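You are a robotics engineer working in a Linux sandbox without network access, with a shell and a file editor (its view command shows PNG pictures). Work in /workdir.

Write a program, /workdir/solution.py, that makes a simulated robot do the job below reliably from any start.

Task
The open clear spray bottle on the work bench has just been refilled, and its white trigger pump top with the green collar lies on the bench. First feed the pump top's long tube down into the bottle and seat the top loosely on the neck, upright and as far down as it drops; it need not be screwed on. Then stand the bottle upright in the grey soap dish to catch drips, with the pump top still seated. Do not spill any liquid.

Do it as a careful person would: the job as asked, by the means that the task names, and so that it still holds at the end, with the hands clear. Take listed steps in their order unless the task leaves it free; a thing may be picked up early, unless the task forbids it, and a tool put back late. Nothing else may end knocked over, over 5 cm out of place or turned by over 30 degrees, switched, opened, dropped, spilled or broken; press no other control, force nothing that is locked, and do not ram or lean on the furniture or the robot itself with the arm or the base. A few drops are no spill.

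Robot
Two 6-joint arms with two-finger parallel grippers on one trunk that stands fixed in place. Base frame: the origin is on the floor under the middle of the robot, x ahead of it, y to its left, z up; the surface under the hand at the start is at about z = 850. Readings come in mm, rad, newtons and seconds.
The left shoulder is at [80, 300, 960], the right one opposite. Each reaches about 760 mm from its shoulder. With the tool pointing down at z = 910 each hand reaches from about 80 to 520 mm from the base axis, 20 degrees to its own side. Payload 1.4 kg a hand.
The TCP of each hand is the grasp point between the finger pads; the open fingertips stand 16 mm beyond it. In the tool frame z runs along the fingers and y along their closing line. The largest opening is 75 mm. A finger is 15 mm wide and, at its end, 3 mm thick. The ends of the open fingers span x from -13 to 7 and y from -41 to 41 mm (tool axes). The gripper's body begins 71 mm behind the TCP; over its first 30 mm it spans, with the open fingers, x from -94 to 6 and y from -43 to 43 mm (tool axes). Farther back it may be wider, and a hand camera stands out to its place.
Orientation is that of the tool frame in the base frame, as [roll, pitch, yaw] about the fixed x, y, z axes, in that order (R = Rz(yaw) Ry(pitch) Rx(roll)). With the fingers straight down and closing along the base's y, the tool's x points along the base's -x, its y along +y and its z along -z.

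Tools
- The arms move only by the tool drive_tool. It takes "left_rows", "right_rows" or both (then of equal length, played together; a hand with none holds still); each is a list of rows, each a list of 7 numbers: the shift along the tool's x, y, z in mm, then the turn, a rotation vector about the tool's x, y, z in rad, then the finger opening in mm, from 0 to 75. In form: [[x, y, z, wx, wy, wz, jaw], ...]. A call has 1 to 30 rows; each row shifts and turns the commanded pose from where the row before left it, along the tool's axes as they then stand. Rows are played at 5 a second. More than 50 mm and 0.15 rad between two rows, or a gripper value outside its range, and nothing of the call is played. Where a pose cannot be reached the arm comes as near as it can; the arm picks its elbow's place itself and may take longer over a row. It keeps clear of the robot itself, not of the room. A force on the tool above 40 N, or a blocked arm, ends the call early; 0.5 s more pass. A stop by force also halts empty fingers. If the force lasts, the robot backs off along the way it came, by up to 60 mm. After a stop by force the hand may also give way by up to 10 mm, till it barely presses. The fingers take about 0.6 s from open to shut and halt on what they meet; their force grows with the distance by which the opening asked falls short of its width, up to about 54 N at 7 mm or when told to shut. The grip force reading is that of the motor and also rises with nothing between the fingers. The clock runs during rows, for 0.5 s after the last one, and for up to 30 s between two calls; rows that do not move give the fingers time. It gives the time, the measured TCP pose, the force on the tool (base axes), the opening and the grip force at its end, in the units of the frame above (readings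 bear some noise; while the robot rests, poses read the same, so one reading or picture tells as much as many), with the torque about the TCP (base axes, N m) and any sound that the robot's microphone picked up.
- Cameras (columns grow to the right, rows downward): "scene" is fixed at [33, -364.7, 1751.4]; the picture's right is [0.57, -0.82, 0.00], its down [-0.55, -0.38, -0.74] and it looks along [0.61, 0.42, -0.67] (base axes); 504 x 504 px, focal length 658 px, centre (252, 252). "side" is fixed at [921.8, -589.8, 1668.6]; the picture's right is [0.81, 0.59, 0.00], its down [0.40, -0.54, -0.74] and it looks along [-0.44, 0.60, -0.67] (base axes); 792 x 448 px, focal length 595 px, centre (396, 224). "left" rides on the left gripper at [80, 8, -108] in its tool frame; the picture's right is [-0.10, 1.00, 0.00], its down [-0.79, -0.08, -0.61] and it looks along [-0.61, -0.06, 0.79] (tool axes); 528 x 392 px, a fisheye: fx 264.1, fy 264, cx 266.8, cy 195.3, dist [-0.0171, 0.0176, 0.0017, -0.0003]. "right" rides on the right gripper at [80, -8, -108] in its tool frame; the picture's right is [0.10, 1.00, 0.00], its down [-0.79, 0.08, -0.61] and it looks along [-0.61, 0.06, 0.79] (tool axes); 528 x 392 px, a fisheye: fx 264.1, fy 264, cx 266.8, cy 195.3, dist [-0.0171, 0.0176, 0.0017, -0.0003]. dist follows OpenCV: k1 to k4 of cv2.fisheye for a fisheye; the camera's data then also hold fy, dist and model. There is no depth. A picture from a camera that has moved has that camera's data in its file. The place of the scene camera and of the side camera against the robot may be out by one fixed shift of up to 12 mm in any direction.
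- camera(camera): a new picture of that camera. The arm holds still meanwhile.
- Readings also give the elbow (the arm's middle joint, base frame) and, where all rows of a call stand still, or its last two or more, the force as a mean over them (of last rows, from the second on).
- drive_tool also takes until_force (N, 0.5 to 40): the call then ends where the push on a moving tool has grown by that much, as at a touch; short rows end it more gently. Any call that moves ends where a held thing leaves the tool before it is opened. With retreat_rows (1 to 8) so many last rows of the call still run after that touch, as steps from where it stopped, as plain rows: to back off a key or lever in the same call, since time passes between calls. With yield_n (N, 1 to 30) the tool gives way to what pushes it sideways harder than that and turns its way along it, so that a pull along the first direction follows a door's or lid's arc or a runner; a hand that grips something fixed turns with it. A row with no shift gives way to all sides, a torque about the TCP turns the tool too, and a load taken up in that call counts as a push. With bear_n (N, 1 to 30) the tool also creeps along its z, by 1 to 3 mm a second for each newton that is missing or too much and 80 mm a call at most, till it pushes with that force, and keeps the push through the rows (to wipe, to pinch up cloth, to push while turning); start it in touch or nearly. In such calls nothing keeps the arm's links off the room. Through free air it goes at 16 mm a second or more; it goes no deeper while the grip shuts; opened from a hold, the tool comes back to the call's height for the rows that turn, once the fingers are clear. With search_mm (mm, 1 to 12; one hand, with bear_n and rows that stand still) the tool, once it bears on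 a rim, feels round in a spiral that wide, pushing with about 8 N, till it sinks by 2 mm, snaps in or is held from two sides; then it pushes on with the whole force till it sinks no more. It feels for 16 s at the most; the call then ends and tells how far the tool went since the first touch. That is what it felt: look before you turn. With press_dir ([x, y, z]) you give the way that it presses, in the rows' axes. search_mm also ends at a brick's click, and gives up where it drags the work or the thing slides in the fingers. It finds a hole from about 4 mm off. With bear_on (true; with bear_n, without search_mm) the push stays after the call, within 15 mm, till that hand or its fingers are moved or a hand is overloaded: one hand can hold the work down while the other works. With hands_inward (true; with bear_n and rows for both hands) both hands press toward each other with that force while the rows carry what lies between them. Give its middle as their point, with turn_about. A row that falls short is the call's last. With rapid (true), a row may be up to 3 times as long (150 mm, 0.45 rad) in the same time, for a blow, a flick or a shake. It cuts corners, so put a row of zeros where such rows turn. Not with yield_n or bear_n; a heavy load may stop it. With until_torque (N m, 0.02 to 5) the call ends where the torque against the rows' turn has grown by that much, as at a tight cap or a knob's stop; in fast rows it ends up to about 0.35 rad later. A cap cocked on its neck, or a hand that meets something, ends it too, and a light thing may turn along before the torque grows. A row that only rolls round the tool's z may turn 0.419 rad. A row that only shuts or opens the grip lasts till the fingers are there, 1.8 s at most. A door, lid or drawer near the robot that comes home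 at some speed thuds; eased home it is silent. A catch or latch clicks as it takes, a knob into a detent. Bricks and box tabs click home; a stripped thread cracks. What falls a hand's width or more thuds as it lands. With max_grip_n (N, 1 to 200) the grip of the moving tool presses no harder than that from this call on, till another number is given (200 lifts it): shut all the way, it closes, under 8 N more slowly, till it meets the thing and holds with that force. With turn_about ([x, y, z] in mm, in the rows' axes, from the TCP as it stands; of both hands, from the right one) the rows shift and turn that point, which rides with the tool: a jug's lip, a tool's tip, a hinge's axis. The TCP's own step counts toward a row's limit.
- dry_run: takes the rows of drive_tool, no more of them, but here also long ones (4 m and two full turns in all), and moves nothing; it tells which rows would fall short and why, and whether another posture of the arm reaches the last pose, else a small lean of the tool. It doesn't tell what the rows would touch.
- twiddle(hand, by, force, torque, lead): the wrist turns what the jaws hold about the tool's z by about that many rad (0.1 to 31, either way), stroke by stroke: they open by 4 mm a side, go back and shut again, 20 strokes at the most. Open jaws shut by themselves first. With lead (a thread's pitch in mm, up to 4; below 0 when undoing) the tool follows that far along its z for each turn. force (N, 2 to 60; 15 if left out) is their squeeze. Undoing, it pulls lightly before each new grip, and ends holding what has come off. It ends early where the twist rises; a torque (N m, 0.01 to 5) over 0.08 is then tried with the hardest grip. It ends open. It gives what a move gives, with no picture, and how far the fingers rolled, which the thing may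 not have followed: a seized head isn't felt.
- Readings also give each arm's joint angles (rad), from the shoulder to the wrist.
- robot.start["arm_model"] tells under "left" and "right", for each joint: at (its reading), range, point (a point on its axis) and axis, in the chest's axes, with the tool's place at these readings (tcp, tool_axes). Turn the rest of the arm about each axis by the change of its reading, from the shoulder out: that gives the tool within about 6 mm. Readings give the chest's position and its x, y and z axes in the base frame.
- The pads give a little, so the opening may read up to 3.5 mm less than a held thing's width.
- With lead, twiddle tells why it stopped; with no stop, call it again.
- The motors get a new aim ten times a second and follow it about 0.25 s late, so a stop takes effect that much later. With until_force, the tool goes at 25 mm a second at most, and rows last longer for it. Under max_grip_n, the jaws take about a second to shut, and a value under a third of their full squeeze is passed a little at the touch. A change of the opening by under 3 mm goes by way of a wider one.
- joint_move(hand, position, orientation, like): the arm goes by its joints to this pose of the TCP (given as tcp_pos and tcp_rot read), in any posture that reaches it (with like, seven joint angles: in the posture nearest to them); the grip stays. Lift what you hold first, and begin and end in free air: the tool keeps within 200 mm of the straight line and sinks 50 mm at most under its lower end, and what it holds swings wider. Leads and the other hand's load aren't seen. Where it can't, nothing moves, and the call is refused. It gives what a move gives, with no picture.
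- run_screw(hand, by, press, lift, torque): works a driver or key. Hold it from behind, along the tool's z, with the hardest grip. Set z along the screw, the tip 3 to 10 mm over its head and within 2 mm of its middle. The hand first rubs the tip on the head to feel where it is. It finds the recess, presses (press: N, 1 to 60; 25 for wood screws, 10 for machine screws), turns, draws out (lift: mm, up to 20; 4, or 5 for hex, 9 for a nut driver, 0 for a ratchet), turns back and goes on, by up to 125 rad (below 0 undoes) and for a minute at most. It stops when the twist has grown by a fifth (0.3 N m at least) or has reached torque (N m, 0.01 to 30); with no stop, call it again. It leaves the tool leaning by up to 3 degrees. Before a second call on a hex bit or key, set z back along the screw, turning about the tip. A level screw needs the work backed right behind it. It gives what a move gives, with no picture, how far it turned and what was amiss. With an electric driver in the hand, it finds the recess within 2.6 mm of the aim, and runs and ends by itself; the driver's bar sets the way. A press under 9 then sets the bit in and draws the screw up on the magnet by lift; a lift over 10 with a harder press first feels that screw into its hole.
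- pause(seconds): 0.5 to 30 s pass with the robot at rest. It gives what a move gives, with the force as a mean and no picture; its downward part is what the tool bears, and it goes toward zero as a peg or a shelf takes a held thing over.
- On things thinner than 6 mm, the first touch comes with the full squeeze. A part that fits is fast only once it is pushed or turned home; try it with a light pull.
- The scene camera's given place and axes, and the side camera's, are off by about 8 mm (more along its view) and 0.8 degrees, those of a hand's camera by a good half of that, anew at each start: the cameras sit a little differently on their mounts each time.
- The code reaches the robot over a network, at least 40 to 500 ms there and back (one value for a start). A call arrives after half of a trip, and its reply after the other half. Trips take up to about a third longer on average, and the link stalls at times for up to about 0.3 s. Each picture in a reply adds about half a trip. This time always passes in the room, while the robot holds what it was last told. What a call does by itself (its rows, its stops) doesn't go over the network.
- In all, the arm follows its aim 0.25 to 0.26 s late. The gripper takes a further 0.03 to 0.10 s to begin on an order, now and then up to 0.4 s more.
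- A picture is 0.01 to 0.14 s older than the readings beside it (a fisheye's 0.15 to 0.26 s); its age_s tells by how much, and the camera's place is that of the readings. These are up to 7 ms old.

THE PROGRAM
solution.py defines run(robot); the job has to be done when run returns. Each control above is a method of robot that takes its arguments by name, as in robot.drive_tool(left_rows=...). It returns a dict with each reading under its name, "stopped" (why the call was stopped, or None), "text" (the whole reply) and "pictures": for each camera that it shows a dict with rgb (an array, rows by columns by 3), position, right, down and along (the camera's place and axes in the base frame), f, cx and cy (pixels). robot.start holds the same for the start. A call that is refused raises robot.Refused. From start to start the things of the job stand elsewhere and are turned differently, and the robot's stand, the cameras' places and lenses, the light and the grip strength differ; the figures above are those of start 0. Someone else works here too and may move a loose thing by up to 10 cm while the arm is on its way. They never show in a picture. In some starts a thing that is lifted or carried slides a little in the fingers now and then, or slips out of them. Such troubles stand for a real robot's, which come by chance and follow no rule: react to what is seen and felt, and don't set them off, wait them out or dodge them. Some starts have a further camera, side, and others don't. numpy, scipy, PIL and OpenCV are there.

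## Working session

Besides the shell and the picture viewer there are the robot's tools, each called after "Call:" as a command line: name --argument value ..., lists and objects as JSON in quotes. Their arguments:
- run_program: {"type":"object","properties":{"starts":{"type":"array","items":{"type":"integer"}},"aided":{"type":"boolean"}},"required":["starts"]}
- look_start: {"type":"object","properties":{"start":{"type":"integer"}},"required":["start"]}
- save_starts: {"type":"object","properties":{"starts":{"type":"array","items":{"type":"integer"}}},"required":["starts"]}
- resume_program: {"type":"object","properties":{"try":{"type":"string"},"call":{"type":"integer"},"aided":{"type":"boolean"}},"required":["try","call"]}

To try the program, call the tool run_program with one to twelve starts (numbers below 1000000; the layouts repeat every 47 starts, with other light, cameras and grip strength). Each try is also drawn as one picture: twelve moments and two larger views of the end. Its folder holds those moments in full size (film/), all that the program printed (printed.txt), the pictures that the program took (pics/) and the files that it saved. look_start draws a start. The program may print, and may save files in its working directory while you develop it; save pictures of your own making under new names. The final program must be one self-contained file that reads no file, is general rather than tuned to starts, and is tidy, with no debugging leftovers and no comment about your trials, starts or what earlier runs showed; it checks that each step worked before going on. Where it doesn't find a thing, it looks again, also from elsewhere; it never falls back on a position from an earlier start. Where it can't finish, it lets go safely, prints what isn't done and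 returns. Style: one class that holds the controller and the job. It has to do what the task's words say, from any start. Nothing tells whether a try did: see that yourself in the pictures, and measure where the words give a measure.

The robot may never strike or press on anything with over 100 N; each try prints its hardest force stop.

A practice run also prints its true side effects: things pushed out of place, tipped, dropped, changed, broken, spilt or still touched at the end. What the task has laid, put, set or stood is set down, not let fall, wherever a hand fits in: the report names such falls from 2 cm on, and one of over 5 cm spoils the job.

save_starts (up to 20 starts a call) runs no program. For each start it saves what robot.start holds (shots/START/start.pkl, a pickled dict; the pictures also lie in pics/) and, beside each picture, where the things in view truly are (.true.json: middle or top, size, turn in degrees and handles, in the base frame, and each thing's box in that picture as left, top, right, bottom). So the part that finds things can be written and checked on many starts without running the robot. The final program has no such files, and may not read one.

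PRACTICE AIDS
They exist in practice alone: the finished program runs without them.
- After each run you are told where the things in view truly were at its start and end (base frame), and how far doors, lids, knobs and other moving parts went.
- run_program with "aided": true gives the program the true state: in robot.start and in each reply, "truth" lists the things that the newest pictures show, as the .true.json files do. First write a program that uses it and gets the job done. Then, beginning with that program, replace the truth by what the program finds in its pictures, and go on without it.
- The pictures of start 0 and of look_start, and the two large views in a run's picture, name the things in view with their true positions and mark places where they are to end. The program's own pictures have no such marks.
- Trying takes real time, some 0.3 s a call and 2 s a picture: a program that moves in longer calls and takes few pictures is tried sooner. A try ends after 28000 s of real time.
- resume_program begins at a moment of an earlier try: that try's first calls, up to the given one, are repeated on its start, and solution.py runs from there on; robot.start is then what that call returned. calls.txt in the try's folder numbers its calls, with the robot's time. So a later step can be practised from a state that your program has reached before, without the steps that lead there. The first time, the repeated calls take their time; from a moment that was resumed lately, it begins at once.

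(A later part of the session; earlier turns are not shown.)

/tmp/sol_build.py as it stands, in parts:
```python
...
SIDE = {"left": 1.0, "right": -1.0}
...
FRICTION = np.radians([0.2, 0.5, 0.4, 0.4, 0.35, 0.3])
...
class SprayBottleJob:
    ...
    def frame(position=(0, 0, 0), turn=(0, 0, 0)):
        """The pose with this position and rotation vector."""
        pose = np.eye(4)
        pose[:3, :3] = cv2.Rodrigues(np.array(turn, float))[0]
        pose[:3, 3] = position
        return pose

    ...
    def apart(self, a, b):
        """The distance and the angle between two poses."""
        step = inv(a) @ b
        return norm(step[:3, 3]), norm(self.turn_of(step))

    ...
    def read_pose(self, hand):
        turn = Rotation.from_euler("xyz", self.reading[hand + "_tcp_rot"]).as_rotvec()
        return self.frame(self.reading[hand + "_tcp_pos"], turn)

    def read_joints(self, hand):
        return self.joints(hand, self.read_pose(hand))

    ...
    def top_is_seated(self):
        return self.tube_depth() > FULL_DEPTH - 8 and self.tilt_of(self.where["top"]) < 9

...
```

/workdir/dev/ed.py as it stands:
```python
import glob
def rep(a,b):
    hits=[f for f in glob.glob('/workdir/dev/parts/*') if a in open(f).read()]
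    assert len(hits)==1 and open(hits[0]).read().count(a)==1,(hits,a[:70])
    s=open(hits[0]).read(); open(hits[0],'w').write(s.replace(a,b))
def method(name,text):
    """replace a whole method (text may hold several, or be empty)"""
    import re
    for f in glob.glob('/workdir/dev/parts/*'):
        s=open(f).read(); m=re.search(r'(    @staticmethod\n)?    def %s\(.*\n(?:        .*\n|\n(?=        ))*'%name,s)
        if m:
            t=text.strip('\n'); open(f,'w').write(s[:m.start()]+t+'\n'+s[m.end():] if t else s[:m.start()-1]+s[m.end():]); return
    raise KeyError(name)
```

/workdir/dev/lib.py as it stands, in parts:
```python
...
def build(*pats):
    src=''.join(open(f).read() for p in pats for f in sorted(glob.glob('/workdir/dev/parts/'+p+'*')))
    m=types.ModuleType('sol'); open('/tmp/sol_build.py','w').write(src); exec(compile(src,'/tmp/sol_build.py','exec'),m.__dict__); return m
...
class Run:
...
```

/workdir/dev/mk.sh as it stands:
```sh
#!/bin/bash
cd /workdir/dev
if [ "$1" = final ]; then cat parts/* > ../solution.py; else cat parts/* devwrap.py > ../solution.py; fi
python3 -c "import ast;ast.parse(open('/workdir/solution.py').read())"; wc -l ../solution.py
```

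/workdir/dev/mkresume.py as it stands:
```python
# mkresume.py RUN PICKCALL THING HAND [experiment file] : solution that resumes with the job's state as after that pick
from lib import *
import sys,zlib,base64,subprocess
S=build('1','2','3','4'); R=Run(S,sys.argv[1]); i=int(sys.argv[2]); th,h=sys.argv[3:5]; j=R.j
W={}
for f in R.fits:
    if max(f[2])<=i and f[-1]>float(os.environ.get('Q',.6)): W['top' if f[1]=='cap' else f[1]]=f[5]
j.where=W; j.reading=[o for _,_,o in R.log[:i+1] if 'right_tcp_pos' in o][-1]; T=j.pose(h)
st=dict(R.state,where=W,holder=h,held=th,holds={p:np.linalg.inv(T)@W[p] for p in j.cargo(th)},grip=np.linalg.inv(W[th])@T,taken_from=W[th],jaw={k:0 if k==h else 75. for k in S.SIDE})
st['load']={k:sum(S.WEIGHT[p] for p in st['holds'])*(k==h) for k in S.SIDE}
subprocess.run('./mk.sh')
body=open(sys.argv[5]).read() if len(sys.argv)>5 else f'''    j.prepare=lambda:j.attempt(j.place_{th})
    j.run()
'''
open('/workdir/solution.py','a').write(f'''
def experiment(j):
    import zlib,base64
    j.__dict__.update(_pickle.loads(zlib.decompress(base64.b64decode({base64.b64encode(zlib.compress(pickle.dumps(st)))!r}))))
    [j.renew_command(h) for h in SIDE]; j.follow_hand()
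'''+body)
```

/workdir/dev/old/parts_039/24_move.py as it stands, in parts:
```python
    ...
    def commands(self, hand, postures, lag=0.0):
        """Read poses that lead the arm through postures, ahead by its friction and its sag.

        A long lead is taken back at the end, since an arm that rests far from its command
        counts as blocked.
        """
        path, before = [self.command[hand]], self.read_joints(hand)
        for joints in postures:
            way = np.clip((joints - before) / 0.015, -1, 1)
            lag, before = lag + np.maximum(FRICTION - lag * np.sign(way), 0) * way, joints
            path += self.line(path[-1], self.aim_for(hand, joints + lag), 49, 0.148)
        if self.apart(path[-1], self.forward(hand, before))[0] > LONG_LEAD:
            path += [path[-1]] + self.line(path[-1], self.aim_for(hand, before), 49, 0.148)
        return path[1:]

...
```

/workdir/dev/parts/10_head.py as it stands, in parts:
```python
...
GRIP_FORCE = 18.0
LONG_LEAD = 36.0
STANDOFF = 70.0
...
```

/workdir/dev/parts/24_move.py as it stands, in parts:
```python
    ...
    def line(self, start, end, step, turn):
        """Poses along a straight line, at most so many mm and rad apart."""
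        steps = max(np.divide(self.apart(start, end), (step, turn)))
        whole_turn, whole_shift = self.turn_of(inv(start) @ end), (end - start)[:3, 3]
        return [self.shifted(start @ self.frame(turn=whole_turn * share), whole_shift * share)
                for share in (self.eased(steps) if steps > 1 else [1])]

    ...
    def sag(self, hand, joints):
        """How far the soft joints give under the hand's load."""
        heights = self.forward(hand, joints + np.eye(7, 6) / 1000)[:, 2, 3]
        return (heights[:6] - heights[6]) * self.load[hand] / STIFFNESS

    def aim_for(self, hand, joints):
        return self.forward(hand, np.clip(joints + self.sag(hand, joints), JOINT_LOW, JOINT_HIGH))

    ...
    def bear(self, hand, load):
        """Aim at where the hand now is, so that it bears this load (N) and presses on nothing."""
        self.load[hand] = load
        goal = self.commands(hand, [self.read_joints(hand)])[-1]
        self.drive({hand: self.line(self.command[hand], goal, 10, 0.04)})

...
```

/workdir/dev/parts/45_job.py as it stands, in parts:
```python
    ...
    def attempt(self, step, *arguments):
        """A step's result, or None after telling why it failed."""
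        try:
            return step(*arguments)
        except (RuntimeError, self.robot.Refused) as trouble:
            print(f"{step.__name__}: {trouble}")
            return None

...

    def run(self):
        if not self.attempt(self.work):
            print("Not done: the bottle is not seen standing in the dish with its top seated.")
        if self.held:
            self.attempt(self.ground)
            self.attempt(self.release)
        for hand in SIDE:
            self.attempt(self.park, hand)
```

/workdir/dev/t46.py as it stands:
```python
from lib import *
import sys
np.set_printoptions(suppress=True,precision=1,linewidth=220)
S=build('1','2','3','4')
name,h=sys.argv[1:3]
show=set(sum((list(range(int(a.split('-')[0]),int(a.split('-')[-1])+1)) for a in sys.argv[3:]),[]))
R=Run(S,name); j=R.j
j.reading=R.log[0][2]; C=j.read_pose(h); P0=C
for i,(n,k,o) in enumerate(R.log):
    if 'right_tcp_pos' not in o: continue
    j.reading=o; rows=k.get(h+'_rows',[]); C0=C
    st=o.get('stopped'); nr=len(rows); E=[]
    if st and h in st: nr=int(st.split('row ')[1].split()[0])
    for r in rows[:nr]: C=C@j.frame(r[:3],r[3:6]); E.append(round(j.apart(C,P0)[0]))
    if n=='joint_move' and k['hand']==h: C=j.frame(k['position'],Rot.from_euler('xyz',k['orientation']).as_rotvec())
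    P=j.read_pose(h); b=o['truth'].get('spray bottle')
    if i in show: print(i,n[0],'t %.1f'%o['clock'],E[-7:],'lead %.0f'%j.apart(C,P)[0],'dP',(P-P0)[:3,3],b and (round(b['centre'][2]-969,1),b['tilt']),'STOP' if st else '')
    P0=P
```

```bash
cd /workdir/dev; cat > t47.py <<'EOF'
from lib import *
import sys
np.set_printoptions(suppress=True,precision=1,linewidth=220)
S=build('1','2','3','4')
for d in sorted(sum((glob.glob(f'/workdir/runs/{a}*/dev.pkl') for a in sys.argv[1:]),[])):
    name=d.split('/')[-2]; R=Run(S,name); j=R.j; L=[]; stops=0; Q=[]
    for h in ('left','right'):
        j.reading=R.log[0][2]; C=j.read_pose(h)
        for i,(n,k,o) in enumerate(R.log):
            if 'right_tcp_pos' not in o: continue
            j.reading=o; rows=k.get(h+'_rows',[])
            for r in rows: C=C@j.frame(r[:3],r[3:6])
            if n=='joint_move' and k['hand']==h: C=j.frame(k['position'],Rot.from_euler('xyz',k['orientation']).as_rotvec())
            if rows and o.get('stopped'): stops+=1
            elif rows:
                L.append(j.apart(C,j.read_pose(h))[0])
                if L[-1]>41: Q.append(np.degrees(j.read_joints(h)))
    L=np.array(L); print(name,'calls',len(L),'>33:',(L>33).sum(),'>41:',(L>41).sum(),'max %.0f'%L.max(),'stops',stops, np.mean(Q,0)[1:4] if Q else '')
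EOF
python3 t47.py 034 035 039
```

```text
034_start1015 calls 199 >33: 17 >41: 6 max 48 stops 0 [ 46.2  58.7 -14. ]
034_start1077 calls 139 >33: 12 >41: 5 max 44 stops 0 [ 38.9  79.3 -40.2]
034_start1108 calls 239 >33: 1 >41: 0 max 39 stops 0 
034_start1137 calls 142 >33: 11 >41: 3 max 47 stops 0 [ 38.1  79.9 -43.5]
034_start1186 calls 563 >33: 38 >41: 15 max 51 stops 0 [54.9 41.4 31.3]
034_start1245 calls 194 >33: 14 >41: 3 max 44 stops 0 [ 46.5  57.8 -23.9]
034_start1302 calls 213 >33: 16 >41: 4 max 47 stops 0 [ 39.5  71.  -23.8]
034_start1351 calls 164 >33: 10 >41: 2 max 49 stops 0 [ 41.7  67.4 -20.9]
034_start1403 calls 134 >33: 14 >41: 4 max 43 stops 0 [ 49.3  59.9 -32.3]
034_start1416 calls 176 >33: 20 >41: 7 max 47 stops 0 [ 47.1  58.2 -21. ]
034_start1476 calls 167 >33: 11 >41: 1 max 46 stops 0 [54.6 45.1 -6.4]
034_start952 calls 353 >33: 60 >41: 25 max 52 stops 2 [ 45.5  60.3 -27. ]
035_start1186 calls 174 >33: 19 >41: 5 max 46 stops 0 [53.4 45.8 -6.6]
035_start2001 calls 221 >33: 0 >41: 0 max 32 stops 0 
035_start2033 calls 171 >33: 23 >41: 2 max 45 stops 0 [ 47.5  56.9 -16.1]
035_start2077 calls 150 >33: 10 >41: 4 max 43 stops 0 [ 35.1  71.9 -22.6]
035_start2124 calls 154 >33: 13 >41: 3 max 44 stops 0 [ 36.7  69.8 -21.9]
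035_start2172 calls 115 >33: 11 >41: 0 max 40 stops 0 
035_start2228 calls 163 >33: 13 >41: 4 max 48 stops 0 [ 48.5  54.4 -11.7]
035_start2287 calls 175 >33: 13 >41: 7 max 48 stops 0 [ 50.1  51.1 -12.1]
035_start2336 calls 169 >33: 9 >41: 3 max 46 stops 0 [ 37.2  73.4 -22.4]
035_start2385 calls 157 >33: 9 >41: 1 max 45 stops 0 [ 45.8  59.6 -16.1]
035_start2437 calls 295 >33: 8 >41: 3 max 53 stops 0 [ 48.8  54.4 -14.5]
035_start952 calls 174 >33: 18 >41: 5 max 46 stops 0 [ 47.5  55.  -14.8]
039_start3008 calls 177 >33: 19 >41: 9 max 51 stops 0 [ 51.3  50.4 -15.1]
039_start3056 calls 255 >33: 43 >41: 10 max 50 stops 7 [ 40.6  60.6 -13.2]
039_start3105 calls 195 >33: 16 >41: 4 max 53 stops 0 [ 51.3  59.6 -31.3]
039_start3157 calls 233 >33: 7 >41: 0 max 40 stops 0 
039_start3209 calls 119 >33: 6 >41: 1 max 41 stops 0 [ 26.1  86.1 -25.7]
039_start3260 calls 163 >33: 11 >41: 3 max 47 stops 0 [ 49.2  53.3 -12. ]
039_start3310 calls 120 >33: 10 >41: 1 max 42 stops 0 [ 45.5  75.4 -43.4]
039_start3361 calls 129 >33: 15 >41: 4 max 46 stops 0 [ 42.6  64.2 -17.9]
039_start3413 calls 168 >33: 20 >41: 17 max 54 stops 1 [ 55.7  49.2 -24.7]
039_start3467 calls 164 >33: 12 >41: 2 max 42 stops 0 [ 44.   62.  -17.8]
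039_start3520 calls 126 >33: 12 >41: 2 max 43 stops 0 [ 35.5  87.9 -43.7]
039_start3570 calls 121 >33: 7 >41: 1 max 45 stops 0 [51.  45.7 -8.5]
```

```bash
cd /workdir/dev; cp old/parts_039/24_move.py parts/24_move.py; cat > /tmp/e.py <<'EOF'
from ed import *
rep("LONG_LEAD = 36.0","LONG_LEAD = 34.0")
rep('''        A long lead is taken back at the end, since an arm that rests far from its command
        counts as blocked.
''','''        An arm that rests far from its command counts as blocked, so a long lead is taken back
        at the end by as much as friction will bear.
''')
rep('''            path += [path[-1]] + self.line(path[-1], self.aim_for(hand, before), 49, 0.148)
''','''            borne = self.sag(hand, before).clip(-FRICTION, FRICTION)
            path += [path[-1]] + self.line(path[-1], self.aim_for(hand, before - borne), 49, 0.148)
''')
EOF
PYTHONPATH=. python3 /tmp/e.py; python3 mkresume.py 039_start3056 157 bottle right
```

```text
1581 ../solution.py
```

Call:
resume_program --try "039_start3056" --call 157 --aided true

```text
start 3056: the program ran to its end; ended at 338 s after 55 calls; force stops 0; side effects: none; picture: runs/041_start3056/film.png
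truly, at the start (base frame, mm): spray head middle [442.0, -155.0, 883.0], turned -91.0 degrees; spray bottle middle [642.0, -220.0, 969.0], turned -152.0 degrees; soap dish middle [664.0, 85.0, 862.0], turned -161.0 degrees; spray nozzle middle [441.0, -282.0, 859.0], turned to 90.0 degrees (shut 0.0, open 90.0); trigger middle [441.0, -248.0, 868.0], turned to -0.0 degrees (shut 0.0, open 19.0); left bench drawer middle [521.0, 307.0, 712.0], slid to 0.0 (shut 0.0, open 340.0); scouring sponge middle [650.0, 350.0, 865.0]; middle bench drawer middle [521.0, -220.0, 712.0], slid to 0.0 (shut 0.0, open 340.0); bar of soap middle [810.0, 310.0, 865.0], turned -75.0 degrees; measuring jug middle [684.0, -470.0, 922.0], turned -120.0 degrees; nail brush middle [810.0, 450.0, 867.0], turned -70.0 degrees
truly, at the end (base frame, mm): spray head middle [668.0, 86.0, 1013.0], turned 6.0 degrees; spray bottle middle [667.0, 86.0, 978.0], turned -166.0 degrees; soap dish middle [664.0, 85.0, 862.0], turned -161.0 degrees; utility room light switch middle [63.0, 583.0, 1203.0], turned to 7.0 degrees (shut -7.0, open 7.0); scouring sponge middle [650.0, 350.0, 865.0]; measuring jug middle [684.0, -470.0, 922.0], turned -120.0 degrees
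truly, parts that move: spray nozzle turns from 0 (shut) to 90 (open) degrees: 90 at the start, 90 to 90 on the way, 90 at the end; trigger turns from 0 (shut) to 19 (open) degrees: -0 at the start, -0 to -0 on the way, -0 at the end; left bench drawer slides from 0 (shut) to 340 (open) mm: 0 at the start, 0 to 0 on the way, 0 at the end; middle bench drawer slides from 0 (shut) to 340 (open) mm: 0 at the start, 0 to 0 on the way, 0 at the end; soap dispenser pump slides from 0 (shut) to 13 (open) mm: -0 at the start, -0 to -0 on the way, -0 at the end; utility room light switch turns from -7 (shut) to 7 (open) degrees: 7 at the start, 7 to 7 on the way, 7 at the end
```

```bash
cd /workdir/dev; cat ../runs/041_start3056/printed.txt; python3 t46.py 041_start3056 right 3-40; cut -c1-170 ../runs/041_start3056/dbg.txt | head -40
```

```text
3 d t 255.2 [] lead 28 dP [-0.4  0.7  0.2] (0.0, 0) 
4 d t 256.4 [30, 30] lead 29 dP [ 0.2 -0.5  0.8] (1.0, 0) 
5 d t 258.3 [43, 51, 51, 35, 35] lead 30 dP [-0.4  0.6  5.6] (6.0, 1) 
6 d t 259.5 [42, 42] lead 42 dP [ 0.5 -0.6  0.5] (6.0, 1) 
7 d t 261.1 [51, 51, 29, 29] lead 20 dP [-0.2 -0.1  9.4] (17.0, 0) 
10 d t 264.3 [27, 28, 30, 33, 33] lead 29 dP [ 1.6 14.5 -0.2] (15.0, 1) 
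11 d t 266.5 [33, 38, 45, 56, 56, 49, 49] lead 25 dP [-0.6 40.   0.7] (15.0, 1) 
12 d t 268.2 [34, 44, 56, 56] lead 30 dP [ 1.4 45.8  2.2] (16.0, 1) 
13 d t 269.8 [35, 45, 57, 57] lead 30 dP [ 4.3 46.   2.2] (17.0, 1) 
14 d t 271.4 [34, 45, 58, 58] lead 31 dP [ 3.3 48.3 -1.4] (14.0, 1) 
15 d t 272.6 [29, 29] lead 29 dP [ 0.2 -0.4  0. ] (14.0, 1) 
16 d t 274.8 [43, 59, 69, 74, 74, 56, 56] lead 34 dP [ 0.8 -0.4 22.5] (36.0, 1) 
17 d t 276.4 [43, 43, 34, 34] lead 36 dP [-0.3  0.1 -2.1] (34.0, 1) 
18 d t 278.0 [48, 48, 36, 36] lead 35 dP [ 0.1 -0.4  0.7] (34.0, 1) 
19 d t 279.6 [46, 46, 35, 35] lead 36 dP [-0.2  0.4 -0.5] (34.0, 1) 
22 d t 282.9 [46, 53, 63, 73, 73, 68, 68] lead 32 dP [ 3.2 55.5  7.2] (41.0, 1) 
23 d t 284.7 [36, 42, 49, 56, 56] lead 31 dP [ 3.4 43.2  2.4] (42.0, 2) 
24 d t 286.3 [31, 32, 34, 34] lead 30 dP [ 1.2 15.2 -0.4] (42.0, 2) 
25 d t 287.6 [31, 31] lead 31 dP [ 0.7 -0.8  0. ] (41.0, 2) 
28 d t 290.1 [34, 34] lead 31 dP [-2.   0.1  2.4] (44.0, 3) 
29 d t 291.4 [23, 23] lead 25 dP [ 0.5  0.4 -1.9] (42.0, 4) 
30 d t 292.6 [16, 16] lead 24 dP [ 0.3 -0.3 -7.6] (34.0, 3) 
31 d t 294.0 [22, 16, 16] lead 24 dP [ 1.3 -0.9 -8.6] (26.0, 3) 
32 d t 295.2 [20, 20] lead 27 dP [-0.6  0.3 -6.5] (20.0, 3) 
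33 d t 296.4 [34, 34] lead 34 dP [ 0.  -0.4 -0.3] (19.0, 3) 
34 d t 298.1 [39, 39, 33, 33] lead 31 dP [0.6 0.5 2.8] (22.0, 3) 
35 d t 300.2 [30, 27, 22, 17, 13, 11, 11] lead 23 dP [ -1.5  -0.4 -11.7] (11.0, 4) 
36 d t 302.1 [19, 12, 4, 0, 0] lead 1 dP [-0.3  0.5 -0.7] (11.0, 4) 
37 d t 303.5 [1, 1] lead 1 dP [-0.1  0.2  0. ] (10.0, 0) 
38 d t 305.9 [17, 30, 44, 57, 67, 72, 72] lead 10 dP [-63.4 -21.9 -10.8] (9.0, 0) 
39 d t 308.6 [] lead 10 dP [-0.2  0.1  0. ] (9.0, 0) 
40 d t 313.8 [431, 457, 477, 492, 502, 507, 507] lead 4 dP [-261.6 -425.1   83.3] (9.0, 0) 
7 lift 15.0 err 0.0 -1.1 -0.2 / 2
9 check_hold [170.8   1.9 -10. ] [ 0.4  1.9 -2. ] err -0.2 -1.3 -2.1 / 3  q 0.58 0.54 0.47 0.37
9 confirm dish err -0.1 0.8 -2.7 / 1 moved 3.7 q 0.86 0.85
19 settle [ 0.3 -0.3 -6.6] 0.5
19 lift 42.0 err 3.1 -0.3 2.4 / 3
21 check_hold [172.7   2.7  -9.6] [ 0.6  1.1 -0.2] err 3.2 0.6 0.5 / 5  q 0.65
21 confirm dish err -0.3 -0.0 -2.7 / 2 moved 1.2 q 0.86 0.86
25 lift 42.0 err 4.5 0.1 2.9 / 5
27 check_hold [173.3   4.2 -11.5] [1.3 2.5 1.3] err 2.2 0.9 2.2 / 7  q 0.59 0.57 0.52 0.33
28 carry_bottle err 5.7 3.3 3.5 / 7 TRUE bottle [658.  84. 891.] tilt 3 top-b [ -5.6   1.6 236.3] tilt 3 in dish [ 6. -1. 41.] -7
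28 confirm dish err 0.1 -0.2 -2.7 / 1 moved 0.5 q 0.74 0.75
35 lower 4.2 TRUE bottle [659.  86. 857.] tilt 4 top-b [ -7.9   0.4 236.5] tilt 4 in dish [ 4.4 -2.6  7. ] -5
38 release TRUE bottle [667.  86. 859.] tilt 0 top-b [  0.9  -0.2 234. ] tilt 0 in dish [-3.2  0.   9. ] -5
49 locate bottle True [666.2  87.6 855.4] err -0.8 1.6 -3.6 / 2 q 0.80
49 locate dish True [664.   86.6 846.5] err -0.0 1.6 -3.5 / 1 q 0.76
53 locate_top True [ 669.2   85.  1089.2] err 1.3 -0.8 -3.8 / 1 1 -0 depth 221.2 q 0.75 0.63 0.66 0.62 0.62 0.61 0.61 0.75 0.75 0.63 0.63 0.62 0.61 0.61
53 map_clutter (np.float64(315.0), 251)
53 advance True t=329.9
```

```bash
cd /workdir/dev; cat parts/28_cal.py; cat mockall.sh; cat sum.py; python3 -m pyflakes --version; python3 -m pycodestyle --version
```

```text
    # ----------------------------------------------------------------- cameras

    def look(self, hand):
        """A new picture of a hand's camera, with the camera's true pose."""
        view = dict(self.robot.camera(camera=hand)["pictures"][hand])
        axes = Rotation.from_matrix(np.column_stack([view["right"], view["down"], view["along"]]))
        read = self.read_pose(hand)
        view.update(hand=hand, joints=self.joints(hand, read),
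                    mount=inv(read) @ self.frame(view["position"], axes.as_rotvec()))
        view["pose"] = self.camera_pose(view)
        return view

    def camera_pose(self, view, play=0.0):
        hand = view["hand"]
        return self.pose_at(hand, view["joints"] + play) @ view["mount"] @ self.mount_error[hand]

    @staticmethod
    def stretch(view, angle):
        return 1 + sum(k * angle ** (2 * i + 2) for i, k in enumerate(view["dist"]))

    def project(self, view, points):
        """Pixels of points in a fisheye picture."""
        local = (np.asarray(points, float) - view["pose"][:3, 3]) @ view["pose"][:3, :3]
        radius = np.hypot(local[..., 0], local[..., 1]) + 1e-9
        angle = np.arctan2(radius, local[..., 2])
        scale = (angle * self.stretch(view, np.minimum(angle, 1.5)) / radius)[..., None]
        return local[..., :2] * scale * [view["f"], view["fy"]] + [view["cx"], view["cy"]]

    # ------------------------------------------------------------- calibration

    def find_gripper(self, views):
        """Mask the gripper, which is dark in all of a hand's pictures, and return its tips."""
        stack = np.array([cv2.GaussianBlur(view["rgb"].max(2).astype(np.float32), (0, 0), 0.6)
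                          for view in views])
        steady = np.median(stack / np.percentile(stack, 70, axis=(1, 2), keepdims=True), axis=0)
        view = views[0]
        dark = cv2.morphologyEx(np.uint8(steady < 0.6), cv2.MORPH_CLOSE, np.ones((15, 15)))
        self.unblocked[view["hand"]] = 1 - cv2.dilate(dark, np.ones((7, 7)))
        tips = []
        for guess in self.project({**view, "pose": view["mount"]}, FINGERTIPS):
            left, top = guess.astype(int) - 25
            patch = cv2.resize(steady[top:top + 60, left:left + 50], None, fx=4, fy=4,
                               interpolation=cv2.INTER_CUBIC)
            labels, _ = ndimage.label(patch < np.percentile(patch, [3, 70]).mean())
            rows, columns = np.nonzero(labels == 1 + np.bincount(labels.ravel())[1:].argmax())
            apex = columns[rows <= rows.min() + 5].mean()
            tips.append([left + (apex + 0.5) / 4 - 0.5, top + rows.min() / 4 - 0.5])
        return np.array(tips)

    def features(self, view):
        """Rays (camera axes) and descriptors of keypoints, found in an upright panorama."""
        def direction(column, row):
            around, up = column / 330 - 1.5, row / 330 - 1.3
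            return np.stack([np.cos(up) * np.cos(around), np.cos(up) * np.sin(around),
                             np.sin(up)], axis=-1)

        rays = direction(*np.meshgrid(np.arange(990), np.arange(660)))
        pixels = self.project(view, view["pose"][:3, 3] + rays).astype(np.float32)
        grey = cv2.GaussianBlur(view["rgb"].mean(2), (0, 0), 0.7)
        grey = np.uint8(np.clip(grey * 140 / np.percentile(grey, 70), 0, 255))
        panorama = cv2.remap(grey, pixels, None, cv2.INTER_CUBIC, borderMode=cv2.BORDER_REPLICATE)
        mask = cv2.remap(self.unblocked[view["hand"]], pixels, None, cv2.INTER_NEAREST)
        sift = cv2.SIFT_create(nfeatures=900, contrastThreshold=0.015, enable_precise_upscale=True)
        found = sift.detect(panorama, cv2.erode(mask, np.ones((13, 13))))
        upright = {key.pt: cv2.KeyPoint(*key.pt, key.size, 0, key.response, key.octave)
                   for key in found if key.size < 14}
        keys, descriptors = sift.compute(panorama, list(upright.values()))
        if len(keys) < 2:
            return np.zeros((2, 3)), np.zeros((2, 128))
        rays = direction(*np.array([key.pt for key in keys]).T) @ view["pose"][:3, :3]
        return rays, np.sqrt(descriptors / descriptors.sum(1, keepdims=True))

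    def match_features(self, views):
        """For each match between two pictures: their two indices and the two rays."""
        features = [self.features(view) for view in views]
        pairs, rays = [], []
        for i, (rays_i, descriptors_i) in enumerate(features):
            for j, (rays_j, descriptors_j) in enumerate(features[:i]):
                distance = np.sqrt(np.maximum(2 - 2 * descriptors_i @ descriptors_j.T, 0))
                partner, ranked = distance.argmin(1), np.sort(distance, axis=1)
                good = ((distance.argmin(0)[partner] == np.arange(len(partner)))
                        & (ranked[:, 0] < np.minimum(0.75 * ranked[:, 1], 0.35)))
                pairs += [(i, j)] * good.sum()
                rays += zip(rays_i[good], rays_j[partner[good]])
        return np.array(pairs), np.array(rays)

    def set_errors(self, errors):
        """Adopt joint offsets and camera mount errors. The TCP reads true at the start pose."""
        for hand, values in zip(SIDE, errors.reshape(2, 12)):
            start = self.start_joints[hand]
            self.joint_error[hand] = values[:6]
            self.mount_error[hand] = self.frame(values[6:9], values[9:])
            self.base_error[hand] = (self.forward(hand, start)
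                                     - self.forward(hand, start + values[:6]))[:3, 3]

    def calibrate(self, views):
        """Find the errors with which rays to the same features meet and the fingertips fit."""
        own = {hand: [view for view in views if view["hand"] == hand] for hand in SIDE}
        tips = {hand: self.find_gripper(own[hand]) for hand in SIDE}
        pairs, rays = self.match_features(views)
        count = len(pairs)
        arm = np.r_[np.radians([0.2, 0.2, 0.2, 3, 3, 3]), 3, 3, 6, np.radians([0.4, 0.4, 0.4])]
        play = np.radians([0.12, 0.06, 0.06, 0.06, 0.06, 0.06])
        spread = np.r_[arm, arm, np.tile(play, len(views))]

        def misfit(scaled):
            errors = scaled * spread
            self.set_errors(errors[:24])
            poses = np.array([self.camera_pose(view, wobble) for view, wobble
                              in zip(views, errors[24:].reshape(-1, 6))])[pairs]
            world = np.einsum("nkij,nkj->nki", poses[..., :3, :3], rays)
            normals = np.cross((poses[:, 1, :3, 3] - poses[:, 0, :3, 3])[:, None], world)
            skew = (normals[:, 0] * world[:, 1]).sum(1) / norm(normals, axis=(1, 2))
            parts = [skew * views[0]["f"]]
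            for hand, (view, *_) in own.items():
                mounted = {**view, "pose": view["mount"] @ self.mount_error[hand]}
                parts.append((self.project(mounted, FINGERTIPS) - tips[hand]).ravel())
            return np.concatenate(parts)

        scaled, unit = np.zeros(len(spread)), np.eye(len(spread))
        for tolerance in (15, 6, 3, 1.5, 0.8, 0.5, 0.5):
            residual = misfit(scaled)
            slope = np.column_stack([misfit(scaled + 0.01 * axis) - residual for axis in unit]) * 100
            step = np.zeros(len(spread))
            for _ in range(5):
                trust = 1 / (1 + ((residual + slope @ step)[:count] / tolerance) ** 2)
                weighted = slope.T * np.r_[trust / max(tolerance, 0.7) ** 2, np.full(8, 11.0)]
                step = -np.linalg.solve(weighted @ slope + unit, weighted @ residual + scaled)
            scaled += step
        agreeing = (np.abs(misfit(scaled)[:count]) < 1).sum()
        for view, wobble in zip(views, (scaled * spread)[24:].reshape(-1, 6)):
            view["pose"] = self.camera_pose(view, wobble)
        return agreeing
export OMP_NUM_THREADS=1 OPENBLAS_NUM_THREADS=1
python3 mock.py $(seq 0 2 46 | grep -vxE "4|30|44") > /tmp/m1.txt 2>&1 & python3 mock.py $(seq 1 2 46 | grep -vx 15) > /tmp/m2.txt 2>&1; wait; cat /tmp/m1.txt /tmp/m2.txt | sed 's/| rows.*//; s/bottle/b/g; s/, /,/g' | tail -50
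import sys,glob,re
for d in sorted(glob.glob(f'/workdir/runs/{sys.argv[1]}*')):
    L=open(d+'/dbg.txt').read().split('\n'); o=[]
    for l in L:
        w=l.split(' ')
        if len(w)<2: continue
        if 'FAILED' in w[1] and not w[1].startswith(('advance','recover')): o.append(w[0]+':'+w[1][:-6])
        elif w[1]=='pick': o.append(f'{w[0]}:{w[3][0].upper()}{w[2][0]}')
        elif w[1]=='sight_neck': o.append('.')
        elif w[1]=='seat_collar': o.append('seat'+w[2])
        elif '!!' in l: o.append(w[0]+'!!'+l.split('!!')[1][:60])
    rel=[l for l in L if ' release ' in l]; adv=[l for l in L if ' advance' in l]
    print(d.split('_start')[1],' '.join(o).replace('. ','.'),'|',adv and adv[-1].split('advance')[1],'|',rel and re.sub(r' +',' ',rel[-1].split(']',1)[-1]))
python3.13: No module named pyflakes
python3.13: No module named pycodestyle
```

```bash
cd /workdir/dev; cat > /tmp/e.py <<'EOF'
from ed import *
rep("except (RuntimeError, self.robot.Refused) as trouble:","except (RuntimeError, ValueError, LookupError, cv2.error, self.robot.Refused) as trouble:")
method("run",'''
    def run(self):
        """Do the job, leave the hands empty and clear, and tell what is not done."""
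        done = self.attempt(self.work)
        if self.held:
            self.attempt(self.ground)
            self.attempt(self.release)
        for hand in SIDE:
            self.attempt(self.park, hand)
        if done:
            print("Done: the bottle stands in the dish with its top seated.")
        elif "top" in self.where and self.top_is_seated():
            print("Not done: the top is seated, but the bottle is not seen standing in the dish.")
        else:
            print("Not done: seating the top, and standing the bottle in the dish with it seated.")
''')
EOF
PYTHONPATH=. python3 /tmp/e.py; ./mk.sh; tail -32 parts/45_job.py; python3 -c "
for n in (4007,4043,4118,4136,4192,4257,4283,4335,4392,4451,4503,4553): print(n,n%47,end='; ')"
```

```text
1587 ../solution.py
            return None

    def work(self):
        """Go on until the job is seen to be done, or until it keeps failing."""
        self.prepare()
        failures = 0
        for _ in range(16):
            done = self.attempt(self.advance)
            if done:
                return True
            failures = failures + 1 if done is None else 0
            if failures:
                self.setbacks += 1
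                self.attempt(self.recover, failures >= 2)
            if failures >= 5:
                break
        return False

    def run(self):
        """Do the job, leave the hands empty and clear, and tell what is not done."""
        done = self.attempt(self.work)
        if self.held:
            self.attempt(self.ground)
            self.attempt(self.release)
        for hand in SIDE:
            self.attempt(self.park, hand)
        if done:
            print("Done: the bottle stands in the dish with its top seated.")
        elif "top" in self.where and self.top_is_seated():
            print("Not done: the top is seated, but the bottle is not seen standing in the dish.")
        else:
            print("Not done: seating the top, and standing the bottle in the dish with it seated.")
4007 12; 4043 1; 4118 29; 4136 0; 4192 9; 4257 27; 4283 6; 4335 11; 4392 21; 4451 33; 4503 38; 4553 41; 
```

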